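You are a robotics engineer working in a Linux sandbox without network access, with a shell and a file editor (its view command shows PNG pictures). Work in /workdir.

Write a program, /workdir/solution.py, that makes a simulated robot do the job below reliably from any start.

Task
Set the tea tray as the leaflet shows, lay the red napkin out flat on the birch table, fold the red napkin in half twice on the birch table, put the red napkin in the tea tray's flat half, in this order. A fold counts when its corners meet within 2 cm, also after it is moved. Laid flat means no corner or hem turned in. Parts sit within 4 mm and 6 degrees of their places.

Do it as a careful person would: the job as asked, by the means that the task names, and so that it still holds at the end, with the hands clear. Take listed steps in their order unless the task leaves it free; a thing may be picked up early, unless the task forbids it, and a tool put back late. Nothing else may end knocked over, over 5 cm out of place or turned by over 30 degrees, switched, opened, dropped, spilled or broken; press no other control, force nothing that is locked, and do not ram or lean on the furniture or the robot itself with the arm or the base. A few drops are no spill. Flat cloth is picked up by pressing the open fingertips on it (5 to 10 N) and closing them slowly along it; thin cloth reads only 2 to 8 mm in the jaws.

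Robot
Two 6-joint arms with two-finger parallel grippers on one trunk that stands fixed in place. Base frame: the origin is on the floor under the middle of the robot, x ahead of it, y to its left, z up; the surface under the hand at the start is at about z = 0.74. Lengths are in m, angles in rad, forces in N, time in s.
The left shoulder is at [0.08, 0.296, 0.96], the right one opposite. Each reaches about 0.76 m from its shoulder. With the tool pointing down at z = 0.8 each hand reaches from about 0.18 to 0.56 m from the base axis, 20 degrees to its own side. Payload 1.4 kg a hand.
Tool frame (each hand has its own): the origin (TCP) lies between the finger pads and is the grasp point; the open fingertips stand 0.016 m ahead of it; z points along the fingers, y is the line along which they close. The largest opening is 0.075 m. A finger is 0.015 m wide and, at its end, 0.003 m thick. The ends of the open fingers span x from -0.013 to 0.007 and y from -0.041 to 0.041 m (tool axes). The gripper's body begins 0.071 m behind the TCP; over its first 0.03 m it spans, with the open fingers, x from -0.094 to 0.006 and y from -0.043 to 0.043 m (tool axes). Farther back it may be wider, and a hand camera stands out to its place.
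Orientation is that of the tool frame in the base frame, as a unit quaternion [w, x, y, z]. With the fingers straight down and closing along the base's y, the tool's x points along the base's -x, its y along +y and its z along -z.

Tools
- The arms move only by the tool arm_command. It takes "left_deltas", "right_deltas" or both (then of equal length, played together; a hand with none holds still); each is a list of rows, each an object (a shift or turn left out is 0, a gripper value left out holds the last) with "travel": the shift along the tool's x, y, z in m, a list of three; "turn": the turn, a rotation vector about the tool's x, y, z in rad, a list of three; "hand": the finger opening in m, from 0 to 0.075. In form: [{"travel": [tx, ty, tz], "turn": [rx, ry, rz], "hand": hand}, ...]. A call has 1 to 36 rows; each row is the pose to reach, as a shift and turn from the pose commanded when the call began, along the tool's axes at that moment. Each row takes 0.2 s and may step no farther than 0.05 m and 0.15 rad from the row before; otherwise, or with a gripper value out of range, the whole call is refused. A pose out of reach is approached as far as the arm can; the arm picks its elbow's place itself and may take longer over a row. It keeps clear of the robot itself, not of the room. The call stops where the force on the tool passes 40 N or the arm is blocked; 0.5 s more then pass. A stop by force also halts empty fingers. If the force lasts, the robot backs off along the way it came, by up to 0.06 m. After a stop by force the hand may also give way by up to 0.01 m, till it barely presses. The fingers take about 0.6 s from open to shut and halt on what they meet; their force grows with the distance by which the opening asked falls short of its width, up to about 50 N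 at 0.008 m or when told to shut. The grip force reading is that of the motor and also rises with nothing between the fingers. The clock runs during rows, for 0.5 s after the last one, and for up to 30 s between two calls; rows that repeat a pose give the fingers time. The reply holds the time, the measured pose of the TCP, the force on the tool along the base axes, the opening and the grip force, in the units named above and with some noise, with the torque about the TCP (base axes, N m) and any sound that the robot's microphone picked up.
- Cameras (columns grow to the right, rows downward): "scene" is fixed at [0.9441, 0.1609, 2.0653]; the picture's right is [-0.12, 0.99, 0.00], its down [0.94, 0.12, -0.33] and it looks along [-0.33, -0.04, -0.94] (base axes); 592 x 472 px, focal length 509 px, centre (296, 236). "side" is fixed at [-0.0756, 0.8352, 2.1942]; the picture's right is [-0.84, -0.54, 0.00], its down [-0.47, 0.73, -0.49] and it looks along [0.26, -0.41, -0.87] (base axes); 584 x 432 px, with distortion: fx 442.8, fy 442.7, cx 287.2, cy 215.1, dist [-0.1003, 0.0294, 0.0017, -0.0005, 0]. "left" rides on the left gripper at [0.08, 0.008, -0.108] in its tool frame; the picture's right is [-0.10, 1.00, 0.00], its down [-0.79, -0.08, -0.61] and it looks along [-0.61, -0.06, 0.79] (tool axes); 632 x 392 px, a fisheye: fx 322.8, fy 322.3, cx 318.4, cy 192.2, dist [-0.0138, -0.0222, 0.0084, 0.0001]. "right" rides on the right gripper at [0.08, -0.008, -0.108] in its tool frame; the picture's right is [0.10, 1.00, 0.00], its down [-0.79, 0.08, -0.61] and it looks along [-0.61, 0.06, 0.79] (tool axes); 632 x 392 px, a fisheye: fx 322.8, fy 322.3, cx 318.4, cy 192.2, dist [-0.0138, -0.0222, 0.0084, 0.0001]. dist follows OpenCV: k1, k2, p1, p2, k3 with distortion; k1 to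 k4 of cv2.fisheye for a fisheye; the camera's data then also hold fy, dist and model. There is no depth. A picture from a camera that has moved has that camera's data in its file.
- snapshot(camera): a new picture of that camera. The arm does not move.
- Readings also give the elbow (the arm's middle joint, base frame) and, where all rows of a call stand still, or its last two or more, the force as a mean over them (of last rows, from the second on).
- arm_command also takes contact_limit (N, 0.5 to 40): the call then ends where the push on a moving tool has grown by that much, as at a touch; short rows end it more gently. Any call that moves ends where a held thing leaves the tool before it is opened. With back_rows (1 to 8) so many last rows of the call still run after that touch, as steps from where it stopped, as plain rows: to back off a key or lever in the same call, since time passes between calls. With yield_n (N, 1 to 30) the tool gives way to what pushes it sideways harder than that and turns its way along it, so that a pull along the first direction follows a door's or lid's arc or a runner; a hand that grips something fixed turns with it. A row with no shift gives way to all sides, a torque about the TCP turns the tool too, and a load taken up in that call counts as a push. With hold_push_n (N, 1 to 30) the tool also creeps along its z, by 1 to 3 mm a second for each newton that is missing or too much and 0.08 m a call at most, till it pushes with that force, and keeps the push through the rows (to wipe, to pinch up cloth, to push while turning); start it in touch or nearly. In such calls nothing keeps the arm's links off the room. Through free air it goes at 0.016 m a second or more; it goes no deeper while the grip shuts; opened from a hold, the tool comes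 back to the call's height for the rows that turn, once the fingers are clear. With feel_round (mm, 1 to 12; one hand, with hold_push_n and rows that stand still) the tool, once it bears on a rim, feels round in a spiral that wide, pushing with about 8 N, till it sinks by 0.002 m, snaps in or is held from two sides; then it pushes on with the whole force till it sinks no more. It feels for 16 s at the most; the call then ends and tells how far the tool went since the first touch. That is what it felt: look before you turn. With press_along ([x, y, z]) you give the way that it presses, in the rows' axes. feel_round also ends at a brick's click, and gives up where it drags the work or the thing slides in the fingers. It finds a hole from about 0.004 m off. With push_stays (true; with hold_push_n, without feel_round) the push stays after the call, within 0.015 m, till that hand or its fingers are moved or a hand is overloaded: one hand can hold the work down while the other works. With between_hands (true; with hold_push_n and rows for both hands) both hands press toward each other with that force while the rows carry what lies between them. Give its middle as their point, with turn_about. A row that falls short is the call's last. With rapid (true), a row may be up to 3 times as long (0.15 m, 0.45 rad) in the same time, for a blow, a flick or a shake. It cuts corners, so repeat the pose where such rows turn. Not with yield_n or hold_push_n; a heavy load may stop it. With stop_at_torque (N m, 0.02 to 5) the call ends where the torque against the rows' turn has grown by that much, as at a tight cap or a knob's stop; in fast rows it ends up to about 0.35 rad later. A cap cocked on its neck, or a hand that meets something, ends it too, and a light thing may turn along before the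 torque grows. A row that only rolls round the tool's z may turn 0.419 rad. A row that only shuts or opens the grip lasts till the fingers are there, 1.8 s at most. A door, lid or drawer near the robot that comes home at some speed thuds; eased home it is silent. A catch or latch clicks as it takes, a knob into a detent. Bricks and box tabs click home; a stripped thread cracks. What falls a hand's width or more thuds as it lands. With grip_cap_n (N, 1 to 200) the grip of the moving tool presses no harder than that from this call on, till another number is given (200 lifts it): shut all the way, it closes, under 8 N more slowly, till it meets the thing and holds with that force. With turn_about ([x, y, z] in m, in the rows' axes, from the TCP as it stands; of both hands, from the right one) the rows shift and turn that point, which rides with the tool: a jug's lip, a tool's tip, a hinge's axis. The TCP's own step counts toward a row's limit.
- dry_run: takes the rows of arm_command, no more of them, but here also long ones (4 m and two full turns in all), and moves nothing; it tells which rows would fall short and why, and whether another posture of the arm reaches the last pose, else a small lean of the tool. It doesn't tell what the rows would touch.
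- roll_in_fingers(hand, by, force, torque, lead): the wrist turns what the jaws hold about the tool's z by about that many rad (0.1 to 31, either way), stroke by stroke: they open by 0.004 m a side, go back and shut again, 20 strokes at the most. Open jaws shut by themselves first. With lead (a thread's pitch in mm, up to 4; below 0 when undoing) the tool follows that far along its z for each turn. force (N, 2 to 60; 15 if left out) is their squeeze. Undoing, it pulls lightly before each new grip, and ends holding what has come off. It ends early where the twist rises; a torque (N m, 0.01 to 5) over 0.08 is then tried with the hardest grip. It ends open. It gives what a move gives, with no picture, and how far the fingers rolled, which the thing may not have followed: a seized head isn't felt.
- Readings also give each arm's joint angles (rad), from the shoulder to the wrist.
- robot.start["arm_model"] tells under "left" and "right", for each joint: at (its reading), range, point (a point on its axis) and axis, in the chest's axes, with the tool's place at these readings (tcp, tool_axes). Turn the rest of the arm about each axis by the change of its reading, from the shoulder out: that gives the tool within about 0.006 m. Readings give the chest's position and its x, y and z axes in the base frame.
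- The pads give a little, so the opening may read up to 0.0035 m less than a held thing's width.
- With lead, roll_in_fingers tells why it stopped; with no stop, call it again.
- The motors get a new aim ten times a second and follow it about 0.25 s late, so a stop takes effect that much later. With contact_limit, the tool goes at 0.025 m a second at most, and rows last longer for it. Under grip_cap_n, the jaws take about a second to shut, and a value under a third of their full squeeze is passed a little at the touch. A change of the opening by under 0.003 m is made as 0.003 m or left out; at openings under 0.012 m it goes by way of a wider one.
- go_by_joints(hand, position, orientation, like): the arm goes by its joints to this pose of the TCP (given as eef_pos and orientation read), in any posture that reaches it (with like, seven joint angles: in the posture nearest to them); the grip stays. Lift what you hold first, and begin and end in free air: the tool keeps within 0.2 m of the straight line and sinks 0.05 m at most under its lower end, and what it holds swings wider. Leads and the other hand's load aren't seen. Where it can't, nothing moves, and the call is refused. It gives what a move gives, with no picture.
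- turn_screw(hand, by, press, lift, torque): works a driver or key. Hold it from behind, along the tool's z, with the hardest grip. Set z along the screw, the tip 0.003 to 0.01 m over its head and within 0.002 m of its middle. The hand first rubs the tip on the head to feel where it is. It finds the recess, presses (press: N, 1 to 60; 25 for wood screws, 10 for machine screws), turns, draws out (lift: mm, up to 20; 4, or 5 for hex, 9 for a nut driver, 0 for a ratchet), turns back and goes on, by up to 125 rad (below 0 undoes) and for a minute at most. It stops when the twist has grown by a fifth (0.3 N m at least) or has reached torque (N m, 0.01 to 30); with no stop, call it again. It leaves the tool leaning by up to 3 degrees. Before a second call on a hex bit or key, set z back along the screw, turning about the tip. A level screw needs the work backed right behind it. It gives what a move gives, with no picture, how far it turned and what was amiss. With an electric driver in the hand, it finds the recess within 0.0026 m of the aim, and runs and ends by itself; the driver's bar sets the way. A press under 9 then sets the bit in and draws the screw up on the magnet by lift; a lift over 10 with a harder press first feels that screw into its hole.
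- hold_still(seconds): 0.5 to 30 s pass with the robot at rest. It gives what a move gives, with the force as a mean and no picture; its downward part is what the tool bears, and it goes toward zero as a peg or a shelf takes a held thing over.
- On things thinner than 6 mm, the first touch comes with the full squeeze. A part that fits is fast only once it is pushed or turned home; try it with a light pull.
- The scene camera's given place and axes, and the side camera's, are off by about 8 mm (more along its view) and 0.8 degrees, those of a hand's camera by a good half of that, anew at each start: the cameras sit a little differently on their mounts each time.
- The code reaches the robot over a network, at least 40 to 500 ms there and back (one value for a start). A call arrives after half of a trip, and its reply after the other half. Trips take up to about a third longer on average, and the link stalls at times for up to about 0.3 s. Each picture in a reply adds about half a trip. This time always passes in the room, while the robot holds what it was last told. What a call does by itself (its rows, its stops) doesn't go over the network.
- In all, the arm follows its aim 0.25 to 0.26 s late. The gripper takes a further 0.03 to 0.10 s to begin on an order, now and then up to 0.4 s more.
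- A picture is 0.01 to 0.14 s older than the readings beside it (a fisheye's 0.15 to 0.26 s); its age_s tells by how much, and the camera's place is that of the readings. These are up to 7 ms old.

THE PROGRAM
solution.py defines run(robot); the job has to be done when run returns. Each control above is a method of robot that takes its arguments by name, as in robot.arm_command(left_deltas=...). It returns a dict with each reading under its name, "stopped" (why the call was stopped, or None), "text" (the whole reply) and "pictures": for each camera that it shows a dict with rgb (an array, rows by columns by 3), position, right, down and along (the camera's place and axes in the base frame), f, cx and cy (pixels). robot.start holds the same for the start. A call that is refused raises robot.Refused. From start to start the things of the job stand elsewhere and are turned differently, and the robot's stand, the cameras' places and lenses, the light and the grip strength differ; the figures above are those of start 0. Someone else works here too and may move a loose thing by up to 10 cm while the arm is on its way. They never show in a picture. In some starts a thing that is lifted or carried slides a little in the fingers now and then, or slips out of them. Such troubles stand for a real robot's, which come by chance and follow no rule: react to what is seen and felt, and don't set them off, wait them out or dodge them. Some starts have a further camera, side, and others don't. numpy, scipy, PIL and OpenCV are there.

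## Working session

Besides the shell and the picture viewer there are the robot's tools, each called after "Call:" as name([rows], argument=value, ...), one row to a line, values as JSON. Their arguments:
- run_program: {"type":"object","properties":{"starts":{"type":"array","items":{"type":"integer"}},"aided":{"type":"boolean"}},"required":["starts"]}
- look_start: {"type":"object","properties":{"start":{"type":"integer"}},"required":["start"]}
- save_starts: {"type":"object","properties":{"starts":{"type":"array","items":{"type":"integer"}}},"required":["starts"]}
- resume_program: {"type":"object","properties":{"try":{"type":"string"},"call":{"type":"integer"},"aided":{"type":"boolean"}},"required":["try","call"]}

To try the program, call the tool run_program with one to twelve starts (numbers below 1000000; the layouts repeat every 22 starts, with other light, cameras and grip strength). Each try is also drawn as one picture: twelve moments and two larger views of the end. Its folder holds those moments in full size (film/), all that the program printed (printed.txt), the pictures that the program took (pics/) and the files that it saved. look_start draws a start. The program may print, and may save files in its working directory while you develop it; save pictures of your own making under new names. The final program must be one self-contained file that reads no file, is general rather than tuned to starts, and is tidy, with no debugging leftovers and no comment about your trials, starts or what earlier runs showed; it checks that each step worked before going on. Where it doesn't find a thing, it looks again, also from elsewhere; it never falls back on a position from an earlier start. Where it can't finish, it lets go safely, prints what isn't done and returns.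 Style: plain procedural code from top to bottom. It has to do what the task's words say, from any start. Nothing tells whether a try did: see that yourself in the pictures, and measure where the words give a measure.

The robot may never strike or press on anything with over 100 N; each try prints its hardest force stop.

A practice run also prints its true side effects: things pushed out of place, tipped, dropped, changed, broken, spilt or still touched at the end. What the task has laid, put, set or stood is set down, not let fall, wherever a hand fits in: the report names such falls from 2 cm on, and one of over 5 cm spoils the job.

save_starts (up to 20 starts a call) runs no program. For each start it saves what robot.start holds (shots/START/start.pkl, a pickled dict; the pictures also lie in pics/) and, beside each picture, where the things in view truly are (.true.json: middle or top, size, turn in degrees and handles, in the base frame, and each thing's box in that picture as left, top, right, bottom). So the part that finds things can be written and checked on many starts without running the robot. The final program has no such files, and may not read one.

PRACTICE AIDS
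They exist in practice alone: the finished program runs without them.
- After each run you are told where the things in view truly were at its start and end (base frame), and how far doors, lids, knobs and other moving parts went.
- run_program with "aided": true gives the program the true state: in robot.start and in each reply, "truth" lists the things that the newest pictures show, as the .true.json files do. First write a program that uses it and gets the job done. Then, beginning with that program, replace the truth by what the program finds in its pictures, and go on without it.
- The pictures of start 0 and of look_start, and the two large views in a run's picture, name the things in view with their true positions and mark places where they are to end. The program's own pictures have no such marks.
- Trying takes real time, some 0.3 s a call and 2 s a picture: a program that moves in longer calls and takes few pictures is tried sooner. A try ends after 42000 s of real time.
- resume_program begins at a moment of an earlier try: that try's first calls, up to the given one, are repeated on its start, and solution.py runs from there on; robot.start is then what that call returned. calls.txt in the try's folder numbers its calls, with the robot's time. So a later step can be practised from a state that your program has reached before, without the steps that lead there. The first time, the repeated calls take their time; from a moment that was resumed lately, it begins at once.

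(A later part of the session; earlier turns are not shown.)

```bash
cd /workdir && sed -n 1,330p src/d_parts.py
```

```text
# ---------------------------------------------------------------- seeing the parts
# A part is a stack of drums (radius, foot, top) on its own z axis. "bore" is the radius of its opening; "grip" is
# the radius by which it is held and how low the fingertips may go; "step" is the colour step at its silhouette;
# "tint" is its colour beside the table's, with the leeway.

GREEN, TEAL = (-0.55, -0.12, 0.45, 0.24), (-0.8, 0.2, 0.55, 0.2)
BAMBOO, WHITE = (0.17, -0.18, 0.13, 0.17), (-0.1, 0.2, 0.11, 0.16)
PARTS = {
    "mint tea tin": {"drums": [(0.0244, 0.0005, 0.06)], "grip": (0.0244, 0.028), "tint": GREEN},
    "sugar pot": {"drums": [(0.021, 0.0015, 0.044)], "bore": 0.018, "grip": (0.021, 0.02), "tint": WHITE},
    "sugar pot lid": {"drums": [(0.0165, 0.0015, 0.008), (0.0215, 0.008, 0.018)], "grip": (0.0215, 0.008),
                      "tint": BAMBOO, "on": "sugar pot", "sinks": 0.0075},
    "tea cup": {"drums": [(0.028, 0.002, 0.072)], "bore": 0.025, "grip": (0.028, 0.036), "tint": TEAL},
    "tea infuser": {"drums": [(0.0235, 0.0015, 0.042), (0.029, 0.042, 0.054)], "bore": 0.022, "grip": (0.029, 0.035),
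                    "tint": WHITE, "on": "tea cup", "sinks": 0.043},
    "cup lid": {"drums": [(0.0212, 0.0015, 0.007), (0.029, 0.007, 0.0115), (0.009, 0.019, 0.03)], "grip": (0.009, 0.015),
                "tint": TEAL, "on": "tea infuser", "sinks": 0.007},
}
PLAINEST_FIRST = ("mint tea tin", "tea cup", "cup lid", "sugar pot lid", "tea infuser", "sugar pot")


def height(name):
    return PARTS[name]["drums"][-1][2]


def widest(name):
    """Radius and top of a part's widest drum."""
    radius, _, top = max(PARTS[name]["drums"])
    return radius, top


def part_outline(name, frame, eye):
    """A part's rims and sides, for the part at pose `frame`; some of them lie behind the part itself."""
    part, edges = PARTS[name], []
    x, y, _ = apply(inverse(frame), eye)
    for radius, foot, top in part["drums"]:
        count = 16 if radius < 0.01 else 40
        edges += [ring(UP * top, radius, ANY, count), ring(UP * foot, radius, ANY, count)]
        for side in (-1, 1):
            angle = np.arctan2(y, x) + side * np.arccos(min(1.0, radius / (np.hypot(x, y) + 1e-9)))
            outward = np.array([np.cos(angle), np.sin(angle), 0])
            edges.append(edge(radius * outward + UP * (foot + 0.002), radius * outward + UP * (top - 0.002), outward,
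                              ANY, int((top - foot) / 0.003) + 1))
    if "bore" in part:
        edges.append(ring(UP * height(name), part["bore"], BRIGHTER))
    return placed(frame, np.vstack(edges))


def drums_of(frames):
    return [(frame,) + drum for name, frame in frames.items() for drum in PARTS[name]["drums"]]


def insert_drums(tray):
    """The tray's insert, as far as it hides what stands in its recesses."""
    return [(on_table(tray) @ pose((x, y, 0)), radius + 0.003, 0, TRAY_INSERT) for x, y, radius in RECESSES.values()]


def at_each(frames, points):
    """The same points of a thing, for each of many poses of it."""
    return points @ frames[:, :3, :3].swapaxes(1, 2) + frames[:, None, :3, 3]


def resting_poses(w, name, spots):
    """The poses in which a part can rest with its foot over these spots: upright, or leaning off the board."""
    board, foot = on_table(w["places"]["board"]), PARTS[name]["drums"][0][0] - 0.0015
    spots = np.c_[spots, np.full(len(spots), TABLE_Z)]
    local = apply(inverse(board), spots)[:, :2]
    beyond = np.abs(local) - BOARD
    inside = beyond.max(1) <= 0
    outward = np.where(inside[:, None], beyond == beyond.max(1, keepdims=True), np.maximum(beyond, 0))
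    off = np.where(inside, beyond.max(1), np.linalg.norm(outward, axis=1))
    downhill = np.cross(UP, unit(outward * np.sign(local)) @ board[:3, :2].T)
    lean = np.arctan(BOARD_TOP / np.maximum(off + 0.95 * foot, 0.01))
    tray = apply(inverse(on_table(w["places"]["tray"])), spots)[:, :2]
    level = np.where(np.all(np.abs(tray) < TRAY, 1), np.where(tray[:, 1] > INSERT_EDGE, TRAY_INSERT, TRAY_FLOOR),
                     np.where(off < 0.003, BOARD_TOP, 0))
    frames = np.tile(np.eye(4), (2, len(spots), 1, 1))
    frames[1, :, :3, :3] = Rotation.from_rotvec(downhill * lean[:, None]).as_matrix()
    frames[:, :, :3, 3] = spots + np.array([level, foot * np.sin(lean)])[:, :, None] * UP
    return frames[np.array([(off < 0.003) | (off > foot - 0.003), (off > -0.01) & (off < foot + 0.002)])]


def tint_share(w, view, name, frames):
    """For each pose of a part: how much of its picture has its colour, and how much of it shows."""
    radius, top = widest(name)
    foot = max(PARTS[name]["drums"])[1]
    body = np.vstack([0.75 * radius * spokes(6) + UP * z for z in (top, 0.5 * (foot + top), 0.8 * foot + 0.2 * top)])
    pixels = project(view, at_each(frames, body))
    tint, shows = PARTS[name]["tint"], sample(view["free"], pixels)
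    gaps = (sample(tints(w, view), pixels) - tint[:2]) / tint[2:]
    return np.mean(shows / (1 + np.sum(gaps ** 2, -1) ** 3), 1), shows.mean(1)


def outline_scores(view, name, frames, drums):
    """For each pose of a part: how well its outline fits a picture."""
    eye, scores = view["pose"][:3, 3], np.zeros(len(frames))
    rays = frames[:, :3, 3] - eye
    groups = np.unique(np.round(np.c_[unit(rays) / 0.15, frames[:, :2, 2] / 0.1]), axis=0, return_inverse=True)[1].ravel()
    maps = edge_maps(view, 3.5)
    for group in range(groups.max() + 1):
        members = np.flatnonzero(groups == group)
        middle = frames[members[len(members) // 2]]
        outline = part_outline(name, middle, eye)
        outline = outline[~hidden(outline[:, :3], eye, drums + drums_of({name: middle}))]
        normals = in_picture(view, view["pose"], outline)[1]
        ways = np.round(np.arctan2(normals[:, 1], normals[:, 0]) * 12 / np.pi).astype(int) % 12
        pixels = np.round(project(view, at_each(frames[members], apply(inverse(middle), outline[:, :3])))).astype(int)
        pixels = np.clip(pixels, 0, np.array(maps.shape[:0:-1]) - 1)
        scores[members] = maps[ways, pixels[..., 1], pixels[..., 0]].sum(1)
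    return scores


def nudged(frame, x):
    return frame @ small_motion(np.r_[x, 0])


def other_drums(w, name):
    return drums_of({other: frame for other, frame in w["parts"].items() if other != name}) + insert_drums(w["places"]["tray"])


def fit_part(w, name, views, start, sigma):
    """Refine a part's pose; also tells how well it fits (0 to 1)."""
    drums = other_drums(w, name)

    def model_for(view):
        def model(x):
            frame = nudged(start, x)
            return view["pose"], part_outline(name, frame, view["pose"][:3, 3]), drums + drums_of({name: frame})
        return view, range(5), model

    x, _, found = fit(np.zeros(5), np.array(sigma), [model_for(view) for view in views], (4, 3, 2, 2))
    return nudged(start, x), agreement(found)[0]


def best_pose(w, name, views, frames, sigma=None, expected=None):
    """The pose near one of `frames` in which a part best fits the pictures, and how well it does (0 to 1)."""
    share, shows = np.sum([tint_share(w, view, name, frames) for view in views], 0)
    share = share / np.maximum(shows, 0.4 * len(views))
    frames, share, best = frames[share > 0.25], share[share > 0.25], (0.0, None, 0.0)
    if not len(frames):
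        return best[1:]
    views, drums = [view for view in views if view["name"] in HANDS], other_drums(w, name)
    scores = np.sqrt(np.minimum(share, 0.5)) * sum(outline_scores(view, name, frames, drums) for view in views)
    if expected is not None:
        ends = np.array([(0, 0, 0), UP * height(name)])
        scores *= 1 - np.minimum(np.linalg.norm(at_each(frames, ends) - apply(expected, ends), axis=2).max(1) * 25, 0.12)
    plainest = scores.max()
    while scores.max() > max(0.6 * plainest, 0):
        start = frames[scores.argmax()]
        tilt = (3 if start[2, 2] < np.cos(4 * DEG) else 0.6) * DEG
        frame, fits = fit_part(w, name, views, start, sigma or (0.003, 0.003, 0.0015, tilt, tilt))
        best = max(best, (fits * scores.max(), frame, fits), key=lambda entry: entry[0])
        like = np.linalg.norm(frames[:, :3, 3] - start[:3, 3], axis=1) < 0.006
        scores[like & (frames[:, :3, 2] @ start[:3, 2] > np.cos(5 * DEG))] = 0
        plainest *= 1.08
    return best[1:]


def free_poses(w, name, spots):
    """The resting poses of a part over these spots that no other part is in the way of."""
    frames = resting_poses(w, name, spots)
    for other, frame in w["parts"].items():
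        if other != name:
            gaps = np.linalg.norm(frames[:, :2, 3] - frame[:2, 3], axis=1)
            frames = frames[gaps > 0.8 * (widest(name)[0] + widest(other)[0])]
    return frames


def find_parts(w, views):
    """Find the parts that aren't set yet. Returns the names of those that weren't found."""
    spots = grid((0.22, 0.003), (0.45, 0.003), (0, 1)) + (-0.18, 0.15, 0)
    spots = apply(on_table(w["places"]["table"]), spots)[:, :2]
    w["parts"] = {name: w["parts"][name] for name in w["set"]}
    for name in PLAINEST_FIRST:
        if name not in w["set"]:
            frame, share = best_pose(w, name, views, free_poses(w, name, spots))
            if share > 0.35:
                w["parts"][name] = frame
    return [name for name in PARTS if name not in w["parts"]]


def move_tray(w, place):
    """Note a new place of the tray, and of the parts that are set in it."""
    motion = on_table(place) @ inverse(on_table(w["places"]["tray"]))
    w["parts"].update({name: motion @ w["parts"][name] for name in w["set"]})
    w["places"]["tray"] = place


def fit_room(w, view, start, marks):
    """Fit to a picture a hand camera's own motion (6), the tray's (3) and that of the part set last (2).

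    `marks` are further outlines that lie on the table.
    """
    hand, tray = view["name"], on_table(w["places"]["tray"])
    tip = inverse(w["mounts"][hand] @ small_motion(w["errors"][hand][15:]))

    def model_for(names):
        def model(x):
            camera, places = view["pose"] @ small_motion(x[:6]), dict(w["places"], tray=w["places"]["tray"] + x[6:9])
            frames = dict(w["parts"])
            frames.update({name: shifted(frames[name], np.r_[x[9:], 0]) for name in w["set"][-1:]})
            frames.update({name: on_table(places["tray"]) @ inverse(tray) @ frames[name] for name in w["set"]})
            outlines = [part_outline(name, frames[name], camera[:3, 3]) for name in w["set"]] if "tray" in names else marks
            if hand in w["held"]:
                frames[w["held"][hand][0]] = camera @ tip @ w["held"][hand][1]
            drums = [(frame, radius + 0.002 * (name not in w["set"]), foot, top)
                     for name, frame in frames.items() for radius, foot, top in PARTS[name]["drums"]]
            drums += [drum for name, drum in zip(RECESSES, insert_drums(places["tray"])) if name in w["set"]]
            return camera, np.vstack([room_outline(places, camera, names)] + outlines), drums
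        return view, range(11), model

    sigma = np.r_[[0.003] * 3, [0.008] * 3, 0.001, 0.001, 0.005, 0.0005, 0.0005]
    x, _, found = fit(np.r_[start[:3, 3], rotvec(start[:3, :3]), np.zeros(5)], sigma,
                      [model_for(["tray"]), model_for(["table", "board"])], (12, 9, 7, 5, 3, 2, 2), np.zeros(11))
    return x, found


def look(w, hand, *marks):
    """A picture of a hand's camera; the furniture in it corrects the hand's pose and the tray's place."""
    remember(w)  #DBG
    view = take(w, hand)
    starts = [np.eye(4), inverse(view["pose"]) @ w["local"][hand] @ view["pose"]]
    x, found = max((fit_room(w, view, start, list(marks)) for start in starts), key=lambda result: agreement(result[1])[1])
    if found[0][0].sum() > 80 and agreement(found[:1])[0] < 0.4:
        moved = dict(w, places=dict(w["places"]), parts=dict(w["parts"]))
        move_tray(moved, search_tray(view, w["places"]["tray"])[0])
        other = fit_room(moved, view, starts[0], list(marks))
        print("  tray moved?", moved["places"]["tray"], w["places"]["tray"], agreement(other[1][:1]))  #DBG
        if agreement(other[1][:1])[0] > 0.5 and agreement(other[1][:1])[1] > 60:
            move_tray(w, moved["places"]["tray"])
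            x, found = other
    print("  look", len(w["robot"].log) - 1, np.round([agreement([one]) for one in found], 2).ravel(), np.round(x * 1000, 1))  #DBG
    if agreement(found)[0] > 0.35:
        w["local"][hand] = view["pose"] @ small_motion(x[:6]) @ inverse(view["pose"])
        move_tray(w, w["places"]["tray"] + x[6:9])
        w["parts"].update({name: shifted(w["parts"][name], np.r_[x[9:], 0]) for name in w["set"][-1:]})
    return dict(view, pose=w["local"][hand] @ view["pose"])


def search_tray(view, around):
    """Look for a tray that has been moved; also tells how well the place found fits."""
    place = search_furniture(view, "tray", around, ((0.11, 0.005), (0.11, 0.005), (20 * DEG, 2 * DEG)), 4.0)
    place = search_furniture(view, "tray", place, ((0.006, 0.0015), (0.006, 0.0015), (2 * DEG, 0.5 * DEG)), 1.5)
    return fit_furniture(view, "tray", place)


def near_poses(frame, shifts):
    frames = np.tile(frame, (len(shifts), 1, 1))
    frames[:, :3, 3] += shifts
    return frames


def see_loose(w, view, name, within):
    """Find a loose part again near its last place. True if it is there."""
    shifts = grid((within, 0.0012), (within, 0.0012), (0, 1))
    frames = np.vstack([free_poses(w, name, w["parts"][name][:2, 3] + shifts[:, :2]), near_poses(w["parts"][name], shifts)])
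    frame, share = best_pose(w, name, [view], frames, expected=w["parts"][name])
    if share > 0.35:
        w["parts"][name] = frame
        print("    loose", np.round(apply(frame, UP * height(name) / 2), 4), round(np.arccos(frame[2, 2]) / DEG, 1), round(share, 2), truth(w, name))  #DBG
    return share > 0.35


def see_held(w, view):
    """Find how the part in a hand sits between its fingers; the farther a pose is from the last, the better it has to fit."""
    hand = view["name"]
    name, held = w["held"][hand]
    tip = hand_pose(w, hand)
    if PARTS[name]["grip"][0] == widest(name)[0]:
        view = dict(view, free=free_area(w, view, fingers=False))
    short = height(name) - PARTS[name]["grip"][1] < 0.02
    shifts = grid((0.009, 0.0012), (0.001, 0.001), (0.009, 0.0012)) @ tip[:3, :3].T
    turns = grid((6 * DEG * short, 6 * DEG), (21 * DEG, 1.5 * DEG), (0, 1))
    sigma = (0.002, 0.0007, 0.002, (2 if short else 0.5) * DEG, 3 * DEG)
    fits = [fit_part(w, name, [view], tip @ held, (0.0005, 0.0005, 0.0005, 0.2 * DEG, 0.4 * DEG)),
            fit_part(w, name, [view], tip @ held, (0.0015, 0.001, 0.0015, 2 * DEG, 2 * DEG))]
    for slid in (held, held @ pose(-0.018 * UP)):
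        frames = np.vstack([near_poses(tip @ pose(UP * 0.01, rot(turn)) @ pose(UP * -0.01) @ slid, shifts) for turn in turns])
        fits.append(best_pose(w, name, [view], frames, sigma, tip @ held))
        if fits[0][1] > 0.5:
            break
    shares = np.array([share for _, share in fits])
    w["parts"][name] = fits[np.argmax(np.r_[max(shares[0], 0.25), shares[1] - 0.1, shares[2:] - 0.24])][0]
    w["held"][hand] = name, inverse(tip) @ w["parts"][name]
    print("    held", np.round(w["held"][hand][1][:3, 3] * 1000, 1), np.round(w["held"][hand][1][:2, 2] / DEG, 1), np.round(shares, 2))  #DBG


def goal_of(w, name):
    """Where a part belongs, and how deep it goes in."""
    if name in RECESSES:
        return on_table(w["places"]["tray"]) @ pose(RECESSES[name][:2] + (TRAY_FLOOR,)), TRAY_INSERT - TRAY_FLOOR
    below, sinks = PARTS[name]["on"], PARTS[name]["sinks"]
    return pose(apply(w["parts"][below], UP * (height(below) - sinks))), sinks


def see_seated(w, view, name):
    """Find a part that was let go at its place. True if it sits there; if it is perched, its pose is noted."""
    goal, _ = goal_of(w, name)
    middle, tilts = pose(UP * height(name) / 2), grid((20 * DEG, 4 * DEG), (20 * DEG, 4 * DEG))
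    shifts = grid((0.006, 0.0015), (0.006, 0.0015), (0.006, 0.002)) + 0.004 * UP
    frames = np.vstack([near_poses(nudged(goal @ middle, np.r_[0, 0, 0, tilt]) @ inverse(middle), shifts)
                        for tilt in tilts[np.linalg.norm(tilts, axis=1) < 21 * DEG]])
    frame, share = best_pose(w, name, [view], frames, expected=goal)
    if share < 0.3:
        del w["parts"][name]
        return False
    off = (frame @ middle - goal @ middle)[:3, 3]
    print("    seated?", np.round(off * 1000, 1), round(np.arccos(frame[2, 2]) / DEG, 1), round(share, 2), truth(w, name))  #DBG
    seated = np.linalg.norm(off[:2]) < 0.004 and off[2] < 0.0035 and frame[2, 2] > np.cos(6.5 * DEG)
    w["parts"][name] = goal if seated else frame
    return seated


# ---------------------------------------------------------------- planning grasps

PLATE = (0.178, 0.8, 0.895)                # the robot's own plate: front, underside, top
TRAVEL_Z = 0.89
SLIP = 0.012                               # room under a carried part, should it slide in the fingers


def hand_points(width):
    """Points on the fingers, the gripper's body, its camera and the wrist, in the tool frame."""
    camera = box_corners((0.074, 0.102), (-0.023, 0.023), (-0.104, -0.132))
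    stalk = box_corners((0.0, 0.08), (-0.012, 0.012), (-0.11, -0.13))
    wrist = box_corners((-0.08, -0.005), (-0.035, 0.035), (-0.1, -0.2))
    shares = np.linspace(0, 0.5, 3)[:, None, None, None]
    points = np.vstack([(solid[:, None] * shares + solid[None] * (1 - shares)).reshape(-1, 3)
                        for solid in hand_solids(width) + [camera, stalk, wrist]])
```

```bash
cd /workdir && sed -n 330,612p src/d_parts.py
```

```text
                        for solid in hand_solids(width) + [camera, stalk, wrist]])
    return np.unique(points.round(4), axis=0)


HAND_POINTS = np.vstack([box_corners((0.102,), (-0.023, 0.023), (-0.104, -0.132)), (0.05, 0, -0.12),
                         box_corners((-0.094, 0.008), (-0.05, 0.05), (-0.062, -0.1)),
                         box_corners((0,), (-0.035, 0.035), (0, -0.03))])


def clearance(w, points, but=()):
    """How far a set of points, or each of many sets, keeps from the table and from what stands on it."""
    tray, board = (apply(inverse(on_table(w["places"][name])), points) for name in ("tray", "board"))
    gaps = [tray[..., 2],
            np.maximum(np.max(np.abs(board[..., :2]) - BOARD, -1), board[..., 2] - BOARD_TOP),
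            np.maximum(np.max(np.abs(tray[..., :2]) - TRAY, -1), tray[..., 2] - TRAY_RIM)]
    for name, frame in w["parts"].items():
        if name not in but:
            x, y, z = np.moveaxis(apply(inverse(frame), points), -1, 0)
            gaps.append(np.maximum(np.hypot(x, y) - widest(name)[0], z - height(name)))
    return np.min(gaps, (0, -1))


def plate_clearance(points):
    x, _, z = np.moveaxis(points, -1, 0)
    return np.max([x - PLATE[0], PLATE[1] - z, z - PLATE[2]], 0).min(-1) - 0.005


def facing(frame, azimuth):
    """A round part's pose, turned about its own axis so that its x axis points toward `azimuth`."""
    side = unit(np.cross(frame[:3, 2], (np.cos(azimuth), np.sin(azimuth), 0)))
    return pose(frame[:3, 3], np.c_[np.cross(side, frame[:3, 2]), side, frame[:3, 2]])


def grip_of(name, lean):
    """The tool's pose in a part's frame when it holds the part at this lean."""
    axes = tool(0, lean)
    on_axis = np.array([0.0005 + 0.003 * np.clip(lean / (35 * DEG), -1, 1), 0, TIP - 0.004 * abs(np.sin(lean))])
    lowest = max((x - on_axis[0]) * np.sin(lean) for x in (-0.006, 0.007)) + (TIP - on_axis[2]) * np.cos(lean)
    return pose(UP * (PARTS[name]["grip"][1] + lowest) - axes @ on_axis, axes)


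def wide_for(name):
    return min(OPEN, 2 * PARTS[name]["grip"][0] + 0.02)


def rise_for(name):
    """How far the hand goes up from a part for its fingers to be well clear of it."""
    return height(name) - PARTS[name]["grip"][1] + 0.02


def best_azimuth(w, hand, name, frame, grip, rise, but):
    """The side from which to hold a part at `frame`, and a mark for it: below 0 it can't be done."""
    radial = np.arctan2(*(frame[:3, 3] - w["arms"][hand]["base"])[1::-1])
    points, best = hand_points(wide_for(name)), (-np.inf, 0.0)
    for turn in np.array([0, 15, -15, 30, -30, 45, -45, 60, -60, 75, -75, 90, -90]) * DEG:
        targets = [facing(frame, radial + turn) @ pose(UP * up) @ grip for up in (0, rise)]
        room = min(joint_room(w, hand, target) for target in targets)
        swept = np.vstack([apply(target, points) for target in targets])
        gap = min(clearance(w, swept, but), plate_clearance(swept))
        mark = min(1.0, room / 0.15, (gap - 0.002) / 0.009) - 0.12 * abs(turn)
        best = max(best, (mark, radial + turn))
        if best[0] >= 1 - 0.12 * abs(turn):
            break
    return best


def stack_of(name):
    """A part and those that it comes to lie on."""
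    return [name] + (stack_of(PARTS[name]["on"]) if "on" in PARTS[name] else [])


def plan_move(w, hand, name):
    """The lean and azimuth with which a part is best taken: so that it can be set in its place, if that can be."""
    plans, (goal, depth) = [], goal_of(w, name)
    for lean in np.arange(-40, 56, 5) * DEG:
        grip = grip_of(name, lean)
        taking, azimuth = best_azimuth(w, hand, name, w["parts"][name], grip, rise_for(name), [name])
        setting = best_azimuth(w, hand, name, goal, grip, depth + 0.02, stack_of(name))[0] if lean >= 0 else -1
        mark = taking + 0.5 * min(setting, 0.7) * (setting > 0.15) + 0.1 * setting * (setting > 0.7)
        plans.append((mark - 0.2 * abs(lean - 15 * DEG), lean, azimuth, taking, setting))
    print("  plan", name, np.round(max(plans)[3:], 2), np.round(np.array(max(plans)[1:3]) / DEG))  #DBG
    return max(plans)[1:3]


def low_route(w, hand, target):
    """Poses that carry the held part to the tool pose `target`: round or over the others, and no higher than needed."""
    name, held = w["held"][hand]
    body = np.vstack([radius * spokes(12) + UP * z for radius, foot, top in PARTS[name]["drums"] for z in (foot - SLIP, top)])
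    points, here, routes = np.vstack([hand_points(opening(w, hand)), apply(held, body)]), aim(w, hand), []
    for *detour, early in grid((0.08, 0.08), (0.08, 0.08), (0, 1), (1, 1)):
        route = [pose(between(here, target, share)[:3, 3] + np.sin(share * np.pi) * np.array(detour),
                      between(here, target, share + early * share * (1 - share))[:3, :3]) for share in np.linspace(0, 1, 21)]
        levels = np.full(len(route), min(here[2, 3], target[2, 3]))
        for index, step in enumerate(route):
            while clearance(w, apply(step, points) + UP * (levels[index] - step[2, 3]), [name]) < 0.012:
                levels[index] += 0.006
        levels = np.max([np.pad(levels, 1)[first:first + len(route)] for first in range(3)], 0)
        levels = np.maximum(levels, np.linspace(here[2, 3], target[2, 3], len(route)))
        route = [shifted(step, UP * (level - step[2, 3])) for step, level in zip(route, levels)]
        room = min(min(joint_room(w, hand, step), 10 * plate_clearance(apply(step, points))) for step in route[2:-2:2])
        cost = np.mean(levels) + 0.08 * np.linalg.norm(detour) + 0.002 * abs(early) + 2 * max(0, 0.05 - room)
        routes.append((cost, route + [target]))
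    return min(routes, key=lambda entry: entry[0])[1]


# ---------------------------------------------------------------- setting the tray

def high_route(w, hand, target, level=TRAVEL_Z):
    """Poses that lead up over all that stands on the table, across by the joints, and down to a pose."""
    arm, corners = w["arms"][hand], [shifted(end, UP * max(0, level - end[2, 3])) for end in (aim(w, hand), target)]
    for index, corner in enumerate(corners):
        drawn_back = [corner @ pose((0, 0, -back)) for back in np.arange(0, 0.1, 0.01)]
        corners[index] = max(drawn_back, key=lambda end: min(0.05, joint_room(w, hand, end)))
    first, last = (np.clip(solve_joints(arm, as_read(w, hand, end)), *(arm["range"] + (0.08, -0.08)).T) for end in corners)
    across = [best_correction(w, hand, q) @ forward(arm, q)[0] for q in np.linspace(first, last, 7)]
    raised = [[shifted(step, share * UP * max(0, level - 0.02 - step[2, 3])) for share in (1, 0.7, 0.4, 0)] for step in across]
    return [max(steps, key=lambda step: min(0.02, joint_room(w, hand, step))) for steps in raised] + [target]


def travel(w, hand, target, **options):
    """Go to a pose by the high route, and come to rest. True if the hand has got there."""
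    done = any(move(w, hand, *high_route(w, hand, target), **options) for _ in range(3))
    come_to_rest(w)
    return done


def holds(w, hand):
    return abs(opening(w, hand) + 0.001 - 2 * PARTS[w["held"][hand][0]]["grip"][0]) < 0.005


def let_go(w, hand):
    """Open the fingers and draw the hand up from the part that it held."""
    name, _ = w["held"].pop(hand)
    set_grip(w, hand, wide_for(name))
    move(w, hand, shifted(aim(w, hand), UP * rise_for(name)), speed=0.08)
    come_to_rest(w)


def pick(w, hand, name):
    """Take a loose part and lift it a little. True if it is in the hand."""
    def above(gap):
        return facing(w["parts"][name], azimuth) @ pose(UP * gap) @ grip_of(name, lean)

    lean, azimuth = plan_move(w, hand, name)
    if not (travel(w, hand, above(rise_for(name) + 0.015), grip=OPEN) and see_loose(w, look(w, hand), name, 0.02)):
        return False
    lean, azimuth = plan_move(w, hand, name)
    come_down(w, hand, above(rise_for(name) - 0.004), grip=wide_for(name))
    for gap in (0.009, 0):
        if not (see_loose(w, look(w, hand), name, 0.01) and sink_to(w, hand, above(gap), contact_limit=15)):
            move(w, hand, above(rise_for(name)), speed=0.08)
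            return False
    set_grip(w, hand, 0, grip_cap_n=30)
    w["held"][hand] = name, inverse(grip_of(name, lean))
    print("  gripped", opening(w, hand), truth(w, name))  #DBG
    if holds(w, hand):
        move(w, hand, shifted(hand_pose(w, hand), 0.02 * UP), speed=0.06)
        come_to_rest(w)
    if not holds(w, hand):
        let_go(w, hand)
        return False
    see_held(w, look(w, hand))
    return True


def free_stand(w, hand, tried):
    """The best pose on the drying board for the held part, away from the `tried` ones."""
    name, held = w["held"][hand]
    spots = apply(on_table(w["places"]["board"]), grid((0.01, 0.01), (BOARD[1] - 0.03, 0.01), (0, 1)) + UP * BOARD_TOP)
    disc = np.vstack([share * (widest(name)[0] + 0.015) * spokes(16) for share in (0.3, 0.65, 1)]) + 0.015 * UP
    gaps = clearance(w, spots[:, None] + disc, [name])
    for frame in tried:
        gaps -= 0.1 * (np.linalg.norm(spots - frame[:3, 3], axis=1) < 0.045)
    choices = []
    for spot, gap in zip(spots, gaps):
        if gap >= min(0, gaps.max()):
            mark, azimuth = best_azimuth(w, hand, name, pose(spot), inverse(held), rise_for(name), [name])
            choices.append((mark + 20 * gap - np.linalg.norm(spot - w["parts"][name][:3, 3]), facing(pose(spot), azimuth)))
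    print("  aside", np.round(max(c[0] for c in choices), 2), np.round(max(choices, key=lambda c: c[0])[1][:3, 3], 3))  #DBG
    return max(choices, key=lambda choice: choice[0])[1]


def put_aside(w, hand):
    """Stand the held part on a free spot of the drying board, from where it can be taken anew."""
    def holding_at(level):
        return shifted(tried[-1], level * UP) @ inverse(w["held"][hand][1])

    name, tried = w["held"][hand][0], []
    for _ in range(3):
        tried.append(free_stand(w, hand, tried))
        move(w, hand, *low_route(w, hand, holding_at(0.02)), speed=0.12)
        come_to_rest(w)
        see_held(w, look(w, hand))
        sink_to(w, hand, holding_at(0.009), contact_limit=10)
        move(w, hand, holding_at(-0.002), speed=0.02, contact_limit=6)
        if hand_pose(w, hand)[2, 3] < holding_at(0.011)[2, 3] or len(tried) == 3:
            break
        move(w, hand, shifted(aim(w, hand), 0.02 * UP), speed=0.06)
    let_go(w, hand)
    w["parts"][name] = tried[-1]


def seat(w, hand, azimuth):
    """Line the held part up over its place and lower it in. True if it has gone as far down as the fingers let it."""
    name = w["held"][hand][0]

    def offset():
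        see_held(w, look(w, hand))
        print("  over", np.round((w["parts"][name][:3, 3] - goal_of(w, name)[0][:3, 3]) * 1000, 1), round(np.arccos(w["parts"][name][2, 2]) / DEG, 1), truth(w, name))  #DBG
        return w["parts"][name][:3, 3] - goal_of(w, name)[0][:3, 3]

    off = offset()
    for gap, leeway in ((0.012, 0), (0.005, 0.001), (0.005, 0.001), (0.005, 0.0014), (0.005, 0.002)):
        goal, depth = goal_of(w, name)
        target = shifted(facing(goal, azimuth), UP * (depth + gap)) @ inverse(w["held"][hand][1])
        come_down(w, hand, target)
        if not holds(w, hand) or hand_pose(w, hand)[2, 3] > target[2, 3] + 0.007:
            return False
        off = offset()
        if np.linalg.norm(off[:2]) < leeway:
            break
    for level in (depth - 0.006, -0.002)[int(depth < 0.015):]:
        move(w, hand, shifted(aim(w, hand), UP * (level - off[2])), speed=0.02, contact_limit=10)
        come_to_rest(w)
        off = offset()
        if not holds(w, hand) or off[2] > max(level, 0, depth - PARTS[name]["grip"][1]) + 0.0035:
            return False
    return True


def place(w, hand):
    """Set the held part in its place, or back on the board if it can't be done with this grip. True if it is set."""
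    name, (goal, depth) = w["held"][hand][0], goal_of(w, w["held"][hand][0])
    for _ in range(3):
        held = w["held"][hand][1]
        mark, azimuth = best_azimuth(w, hand, name, goal, inverse(held), depth + 0.02, stack_of(name))
        if mark < 0.05 or abs(held[1, 2]) > np.sin(5 * DEG) or held[0, 2] > np.sin(12 * DEG):
            break
        move(w, hand, *low_route(w, hand, shifted(facing(goal, azimuth), UP * (depth + 0.026)) @ inverse(held)), speed=0.12)
        come_to_rest(w)
        if holds(w, hand) and seat(w, hand, azimuth):
            let_go(w, hand)
            return see_seated(w, look(w, hand), name)
        if not holds(w, hand):
            break
        rise = max(0.035, goal[2, 3] + depth + 0.03 - w["parts"][name][2, 3])
        move(w, hand, shifted(aim(w, hand), UP * rise), speed=0.06)
    if holds(w, hand):
        put_aside(w, hand)
    else:
        let_go(w, hand)
        del w["parts"][name]
    return False


def survey(w):
    """Look over the board and the tray, and find the loose parts anew."""
    park(w, ["left"])
    views, targets = [take(w, w["fixed"][0])], calibration_poses(w)["left"]
    for target in targets[:3] + targets[4:6]:
        travel(w, "left", target)
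        views.append(look(w, "left"))
    find_parts(w, views)


def set_tray(w, views):
    """Set the parts in the leaflet's order."""
    find_parts(w, views)
    for name in PARTS:
        for _ in range(6):
            print("==", name, w["reading"]["t"])  #DBG
            if name not in w["parts"]:
                survey(w)
            if name not in w["parts"]:
                continue
            if not pick(w, "left", name):
                del w["parts"][name]
            elif place(w, "left"):
                w["set"].append(name)
                print("  SET", truth(w, name))  #DBG
                break
        else:
            raise RuntimeError("the " + name + " could not be set in its place")
```

```bash
cd /workdir && sed -n 1,282p src/a_base.py
```

```text
"""Set the tea tray, lay the napkin flat, fold it twice and put it in the tray.

Poses are 4 x 4 matrices in the base frame; lengths are in metres and angles in radians.
The dict `w` holds all that the program knows about the robot and the room.
"""
from itertools import product

import cv2
import numpy as np
from scipy.optimize import least_squares
from scipy.spatial.distance import cdist
from scipy.spatial.transform import Rotation

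HANDS = ("left", "right")
JOINTS = [0, 1, 3, 4, 5, 6]            # the readings list a seventh joint, which is rigid
TABLE_Z = 0.74
OPEN = 0.075
TIP = 0.016                            # the fingertips stand this far ahead of the TCP
UP = np.array([0.0, 0.0, 1.0])
DEG = np.pi / 180


# ---------------------------------------------------------------- geometry

def unit(v):
    v = np.asarray(v, float)
    return v / np.maximum(np.linalg.norm(v, axis=-1, keepdims=True), 1e-12)


def rot(v):
    """Rotation matrix of a rotation vector."""
    x, y, z = v
    angle = np.sqrt(x * x + y * y + z * z) + 1e-12
    k = np.array([[0, -z, y], [z, 0, -x], [-y, x, 0]]) / angle
    return np.eye(3) + np.sin(angle) * k + (1 - np.cos(angle)) * k @ k


def rotvec(matrix):
    return Rotation.from_matrix(matrix).as_rotvec()


def pose(position=(0, 0, 0), turn=np.eye(3)):
    matrix = np.eye(4)
    matrix[:3, :3], matrix[:3, 3] = turn, position
    return matrix


def small_motion(x):
    return pose(x[:3], rot(x[3:6]))


def on_table(place):
    """Pose of a thing that lies on the table at (x, y, yaw)."""
    return pose((place[0], place[1], TABLE_Z), rot((0, 0, place[2])))


def inverse(matrix):
    return pose(-matrix[:3, :3].T @ matrix[:3, 3], matrix[:3, :3].T)


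def apply(matrix, points):
    return np.asarray(points, float) @ matrix[:3, :3].T + matrix[:3, 3]


def shifted(matrix, by):
    return pose(matrix[:3, 3] + by, matrix[:3, :3])


def tool(azimuth, lean):
    """Tool axes: level fingers that point down, leaned by `lean` toward `azimuth`."""
    return rot((0, 0, azimuth)) @ rot((0, -lean, 0)) @ np.diag([-1.0, 1.0, -1.0])


def between(a, b, share):
    turn = rot(share * rotvec(b[:3, :3] @ a[:3, :3].T))
    return pose(a[:3, 3] + share * (b[:3, 3] - a[:3, 3]), turn @ a[:3, :3])


def apart(a, b):
    """Distance and angle between two poses."""
    return np.linalg.norm(a[:3, 3] - b[:3, 3]), np.linalg.norm(rotvec(a[:3, :3] @ b[:3, :3].T))


# ---------------------------------------------------------------- the arms' kinematics

def forward(arm, q):
    """Tool pose and the joints' places for joint angles q."""
    turn, shift, places = np.eye(3), np.zeros(3), []
    for point, axis, angle in zip(arm["points"], arm["axes"], q - arm["at"]):
        places.append(turn @ point + shift)
        step = rot(turn @ axis * angle)
        turn, shift = step @ turn, step @ (shift - places[-1]) + places[-1]
    return pose(shift, turn) @ arm["tool"], np.array(places)


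def make_arm(start, hand):
    """Link lengths and joint directions, from the model that the robot gives of itself."""
    model, chest = start["arm_model"][hand], np.array(start["chest position"])
    arm = {"points": np.array(model["point"])[JOINTS] + chest, "axes": unit(np.array(model["axis"])[JOINTS]),
           "at": np.array(model["at"])[JOINTS], "range": np.array(model["range"])[JOINTS],
           "tool": pose(model["tcp"] + chest, Rotation.from_matrix(np.transpose(model["tool_axes"])).as_matrix())}
    square = np.array([0, 0, np.pi / 2, 0, np.pi / 2, 0])
    tip, places = forward(arm, square)
    axes = [rotvec(forward(arm, square + step)[0][:3, :3] @ tip[:3, :3].T) for step in np.eye(6)]
    wrist = np.array([places[4, 0], places[0, 1], places[5, 2]])
    fore = places[3] - places[2]
    arm.update(base=places[0], shoulder=places[1] - places[0], upper=places[2, 2] - places[1, 2],
               fore=np.hypot(fore[0], fore[2]), crank=np.arctan2(fore[2], fore[0]), link=wrist[0] - places[3, 0],
               wrist=apply(inverse(tip), wrist), signs=np.sign([axes[0][2], axes[4][2], axes[5][0]]))
    return arm


def solve_joints(arm, target):
    """Joint angles for a tool pose, or for each of many. Out of reach, the elbow's bend comes out below zero."""
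    wrist = np.moveaxis(target[..., :3, :3] @ arm["wrist"] + target[..., :3, 3] - arm["base"], -1, 0)
    swing = np.arctan2(wrist[1], wrist[0])
    x, y, z = np.moveaxis(target[..., :3, 1:3], (-2, -1), (0, 1))
    x, y = np.cos(swing) * x + np.sin(swing) * y, np.cos(swing) * y - np.sin(swing) * x
    pitch, yaw = np.arctan2(-z[1], x[1]), np.arcsin(np.clip(y[1], -1, 1))
    roll = np.arctan2(np.sin(pitch) * x[0] + np.cos(pitch) * z[0],
                      np.cos(yaw) * y[0] - np.sin(yaw) * (np.cos(pitch) * x[0] - np.sin(pitch) * z[0]))
    out = np.hypot(wrist[0], wrist[1]) - arm["shoulder"][0] - arm["link"] * np.cos(pitch)
    high = wrist[2] - arm["shoulder"][2] + arm["link"] * np.sin(pitch)
    cosine = (out ** 2 + high ** 2 - arm["upper"] ** 2 - arm["fore"] ** 2) / (2 * arm["upper"] * arm["fore"])
    bend = np.arccos(np.clip(cosine, -1, 1))
    lift = np.arctan2(out, high) - np.arctan2(arm["fore"] * np.sin(bend), arm["upper"] + arm["fore"] * np.cos(bend))
    elbow = bend + arm["crank"]
    return np.stack([arm["signs"][0] * swing, lift, elbow - np.maximum(cosine - 1, 0), pitch - lift - elbow + np.pi / 2,
                     np.pi / 2 + arm["signs"][1] * yaw, arm["signs"][2] * roll], -1)


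# Per arm: joint offsets (6), sag of the three lifting joints (3), the base's seat (6), the camera's seat (6).
ARM_SIGMA = np.r_[[0.05] * 6, [0.04] * 3, [0.006] * 3, [0.012] * 3, 0.0035, 0.0035, 0.006, [0.006] * 3]


def base_seat(arm, errors):
    return pose(arm["base"]) @ small_motion(errors[9:15]) @ pose(-arm["base"])


def correction(arm, errors, q):
    """The motion that takes the tool from where it is read to where it is."""
    read, places = forward(arm, q)
    levers = np.linalg.norm(apply(read, (-0.04, 0, -0.15))[:2] - places[1:4, :2], axis=1) - (0.3, 0.3, 0.06)
    offsets = errors[:6] + np.r_[0, errors[6:9] * levers * 3, 0, 0]
    return base_seat(arm, errors) @ forward(arm, q + offsets)[0] @ inverse(read)


def best_correction(w, hand, q):
    """The same, with what the hand's last picture added."""
    return w["local"][hand] @ correction(w["arms"][hand], w["errors"][hand], q)


def as_read(w, hand, target):
    """The pose that the arm will read when its tool truly is at `target`."""
    read = target
    for _ in range(3):
        read = inverse(best_correction(w, hand, solve_joints(w["arms"][hand], read))) @ target
    return read


def joint_room(w, hand, target):
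    """How far the arm is from being stretched out and its joints from their ends (below 0: out of reach)."""
    arm, errors = w["arms"][hand], w["errors"][hand]
    q = solve_joints(arm, inverse(base_seat(arm, errors)) @ target)
    bend = q[..., 2] - arm["crank"] - max(errors[2], 0)
    ends = np.minimum(q - errors[:6] - arm["range"][:, 0], arm["range"][:, 1] - q + errors[:6]).min(-1)
    return np.minimum(ends, 0.98 - np.cos(np.maximum(bend, 0)) + np.minimum(bend, 0))


def joints_now(w, hand):
    return np.array(w["reading"][hand + "_joint angles"])[JOINTS]


def read_pose(w, hand):
    s, x, y, z = w["reading"][hand + "_orientation"]
    return pose(w["reading"][hand + "_eef_pos"], Rotation.from_quat([x, y, z, s]).as_matrix())


def hand_pose(w, hand):
    return best_correction(w, hand, joints_now(w, hand)) @ read_pose(w, hand)


def opening(w, hand):
    return w["reading"][hand + "_width"]


# ---------------------------------------------------------------- moving

def play(w, paths, grips=None, **options):
    """Run rows of tool poses, one list per hand; `grips` holds an opening, or one per row. True if all ran."""
    count = max(len(path) for path in paths.values())
    for first in range(0, count, 36):
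        rows = {}
        for hand, path in paths.items():
            rows[hand + "_deltas"] = []
            origin = inverse(w["commanded"][hand])
            for index in range(first, min(first + 36, count)):
                w["commanded"][hand] = as_read(w, hand, path[min(index, len(path) - 1)])
                step = origin @ w["commanded"][hand]
                row = {"travel": step[:3, 3].tolist(), "turn": rotvec(step[:3, :3]).tolist()}
                if grips and hand in grips:
                    row["hand"] = float(np.clip(np.broadcast_to(grips[hand], count)[index], 0, OPEN))
                rows[hand + "_deltas"].append(row)
        w["reading"] = w["robot"].arm_command(**rows, **options)
        cut_short = bool(w["reading"]["stopped"]) or "out of reach" in w["reading"]["text"]
        if cut_short or "hold_push_n" in options:
            for hand in paths:
                w["commanded"][hand] = read_pose(w, hand)
        if cut_short:
            return False
    return True


def aim(w, hand):
    """Where the tool has been told to be."""
    commanded = w["commanded"][hand]
    return best_correction(w, hand, solve_joints(w["arms"][hand], commanded)) @ commanded


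def rows_along(routes, speed):
    """Rows that lead each hand through its list of poses, in step, with a soft start and end."""
    legs = [max(max(apart(a, b)[0] / speed, apart(a, b)[1] / min(0.6, 5 * speed)) for a, b in pairs) + 1e-6
            for pairs in zip(*[zip(route, route[1:]) for route in routes.values()])]
    marks = np.r_[0, np.cumsum(legs)]
    count = int(np.ceil(marks[-1] / 0.2))
    pace = np.r_[0.5, np.ones(count - 1), 0.5] if count > 1 else np.ones(1)
    steps = np.interp(np.cumsum(pace) / pace.sum() * marks[-1], marks, np.arange(len(marks)))
    legs = np.minimum(steps.astype(int), len(legs) - 1)
    return {hand: [between(route[leg], route[leg + 1], step - leg) for step, leg in zip(steps, legs)]
            for hand, route in routes.items()}


def move_hands(w, routes, speed=0.2, grips=None, rest=0, **options):
    """Move one or both hands through their lists of poses."""
    paths = rows_along({hand: [aim(w, hand)] + list(route) for hand, route in routes.items()}, speed)
    return play(w, {hand: path + path[-1:] * rest for hand, path in paths.items()}, grips, **options)


def move(w, hand, *route, speed=0.2, grip=None, rest=0, **options):
    return move_hands(w, {hand: route}, speed, None if grip is None else {hand: grip}, rest, **options)


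def come_to_rest(w):
    """Wait till the soft joints have stopped creeping."""
    for _ in range(5):
        before = [read_pose(w, hand) for hand in HANDS]
        w["reading"] = w["robot"].hold_still(seconds=0.5)
        if max(apart(a, read_pose(w, hand))[0] for a, hand in zip(before, HANDS)) < 0.0003:
            break


def sink_to(w, hand, target, **options):
    """Go down to a pose and rest there. Friction leaves the joints off their aim, by the same amount after each
    such descent, so from here on the reading is taken for the aim."""
    done = move(w, hand, target, speed=0.04, **options)
    come_to_rest(w)
    w["commanded"][hand] = read_pose(w, hand)
    print("    sunk", np.round((hand_pose(w, hand)[:3, 3] - target[:3, 3]) * 1000, 1))  #DBG
    return done


def come_down(w, hand, target, grip=None):
    """Reach a pose in free air from above, with every joint coming from the same side as the last time."""
    aside = 0.008 * unit(np.cross(UP, target[:3, 3] - w["arms"][hand]["base"]))
    move(w, hand, shifted(target, 0.012 * UP + aside), shifted(target, 0.012 * UP), speed=0.06, grip=grip)
    return sink_to(w, hand, target)


def set_grip(w, hand, width, rows=2, **options):
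    return play(w, {hand: [aim(w, hand)] * rows}, {hand: width}, **options)


def make_world(robot):
    w = {"robot": robot, "reading": robot.start, "arms": {hand: make_arm(robot.start, hand) for hand in HANDS},
         "errors": {hand: np.zeros(len(ARM_SIGMA)) for hand in HANDS},
         "local": {hand: np.eye(4) for hand in HANDS}, "parts": {}, "set": [], "held": {}, "steps done": 0,
         "fixed": [name for name in robot.start["pictures"] if name not in HANDS]}
    w["errors"].update({name: np.zeros(6) for name in w["fixed"]})
    w["commanded"] = {hand: read_pose(w, hand) for hand in HANDS}
    w["mounts"] = {hand: inverse(read_pose(w, hand)) @ stated_pose(robot.start["pictures"][hand]) for hand in HANDS}
    return w
```

```bash
cd /workdir && cat t105.py && python3 t105.py 116 123 2>&1 | tail -60
```

```text
# slides/slips of held parts in aided logs
import pickle,glob,sys,numpy as np
from scipy.spatial.transform import Rotation as R
names=["mint tea tin","sugar pot","sugar pot lid","tea cup","tea infuser","cup lid"]
for d in sorted(sum([glob.glob(f'runs/{r}_*') for r in sys.argv[1:]],[])):
    try: log=sum((pickle.load(open(f,'rb')) for f in sorted(glob.glob(d+'/log*.pkl'))),[])
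    except Exception as e: continue
    last=None; rd=None; ev=[]; T={}
    for i,(m,kw,r) in enumerate(log):
        if 'left_eef_pos' in r: rd=r
        tr={t['name']:t for t in r.get('truth') or []}
        if 'left the tool' in (r.get('text') or '') and last:
            nxt=next((t for e in log[i+1:] if e[0]=='snapshot' for t in e[2].get('truth') or [] if t['name']==last[0]),None)
            ev.append(f"{i} OUT {last[0]} z{rd['left_eef_pos'][2]:.3f} -> {nxt and (nxt['centre'],nxt['tilt'])}")
        if rd and rd['left_grip_force']>15 and rd['left_width']>.01 and tr:
            p=np.array(rd['left_eef_pos']); q=rd['left_orientation']; M=R.from_quat([*q[1:],q[0]]).as_matrix()
            c=[(np.linalg.norm(np.array(tr[n]['centre'])-p),n) for n in names if n in tr]
            if not c: continue
            n=last[0] if last and last[0] in tr else min(c)[1]; loc=M.T@(np.array(tr[n]['centre'])-p)
            if last and last[0]==n and np.linalg.norm(loc-last[1])>.007: ev.append(f"{i} {n} tool{np.round((loc-last[1])*1000).astype(int).tolist()} dz{(M@(loc-last[1]))[2]*1000:.0f} tilt{tr[n]['tilt']}")
            last=(n,loc)
        elif rd and rd['left_grip_force']<15 and 'left the tool' not in (r.get('text') or ''): last=None
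        if 'left the tool' in (r.get('text') or '') and not last and rd['left_width']>.01: ev.append(f"{i} out? z{rd['left_eef_pos'][2]:.3f}")
    print(d[5:],' | '.join(ev))
116_start330 
116_start331 
116_start333 
116_start334 
116_start335 
116_start336 
116_start337 
116_start339 
116_start340 
116_start341 
116_start343 
116_start345 
123_start341 92 sugar pot tool[12, -1, 15] dz-18 tilt15 | 95 sugar pot tool[7, -1, 7] dz-8 tilt10 | 146 sugar pot tool[-3, -1, 6] dz-3 tilt2 | 189 sugar pot lid tool[-6, 3, 6] dz-5 tilt2 | 221 sugar pot lid tool[-2, 5, 5] dz-3 tilt1 | 274 tea cup tool[-3, -13, 4] dz-4 tilt0
123_start345 371 out? z0.762 | 537 out? z0.759
123_start346 595 out? z0.760 | 654 out? z0.760
123_start347 533 out? z0.759 | 800 out? z0.759
123_start348 584 out? z0.758
123_start349 108 sugar pot tool[3, -7, 0] dz-1 tilt1 | 282 OUT tea infuser z0.871 -> ([0.428, 0.573, 0.766], 80)
123_start350 83 mint tea tin tool[7, -9, -1] dz-2 tilt3 | 127 sugar pot tool[6, -8, 1] dz-4 tilt1 | 170 sugar pot lid tool[-2, -17, 1] dz-0 tilt2 | 217 tea cup tool[-4, 7, 0] dz2 tilt1 | 308 cup lid tool[2, -7, 1] dz-2 tilt2 | 398 out? z0.760 | 616 out? z0.764
123_start351 578 out? z0.758
123_start354 610 out? z0.759
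123_start359 97 sugar pot tool[-1, -9, 2] dz-1 tilt1 | 164 sugar pot tool[-3, 6, -3] dz4 tilt2 | 197 sugar pot tool[0, -8, 1] dz-0 tilt1 | 294 OUT tea cup z0.849 -> ([0.532, 0.434, 0.78], 10) | 1051 out? z0.765
123_start360 275 tea cup tool[1, -7, -2] dz2 tilt1
123_start364 53 mint tea tin tool[5, -5, 3] dz-5 tilt2 | 107 sugar pot tool[9, -3, 12] dz-15 tilt14 | 126 sugar pot tool[5, 1, 5] dz-7 tilt7 | 182 sugar pot tool[-10, 4, -2] dz6 tilt3 | 215 sugar pot tool[11, -8, 5] dz-9 tilt2 | 290 sugar pot lid tool[-3, -14, 2] dz0 tilt3 | 332 tea cup tool[13, 10, 29] dz-31 tilt7 | 348 tea cup tool[3, -18, -6] dz7 tilt11 | 351 tea cup tool[-4, 23, 2] dz-2 tilt3 | 355 tea cup tool[12, 7, 2] dz-6 tilt7 | 363 tea cup tool[-7, 1, -4] dz6 tilt4 | 372 tea cup tool[0, -6, -6] dz5 tilt2 | 380 tea cup tool[0, -6, -7] dz6 tilt13
```

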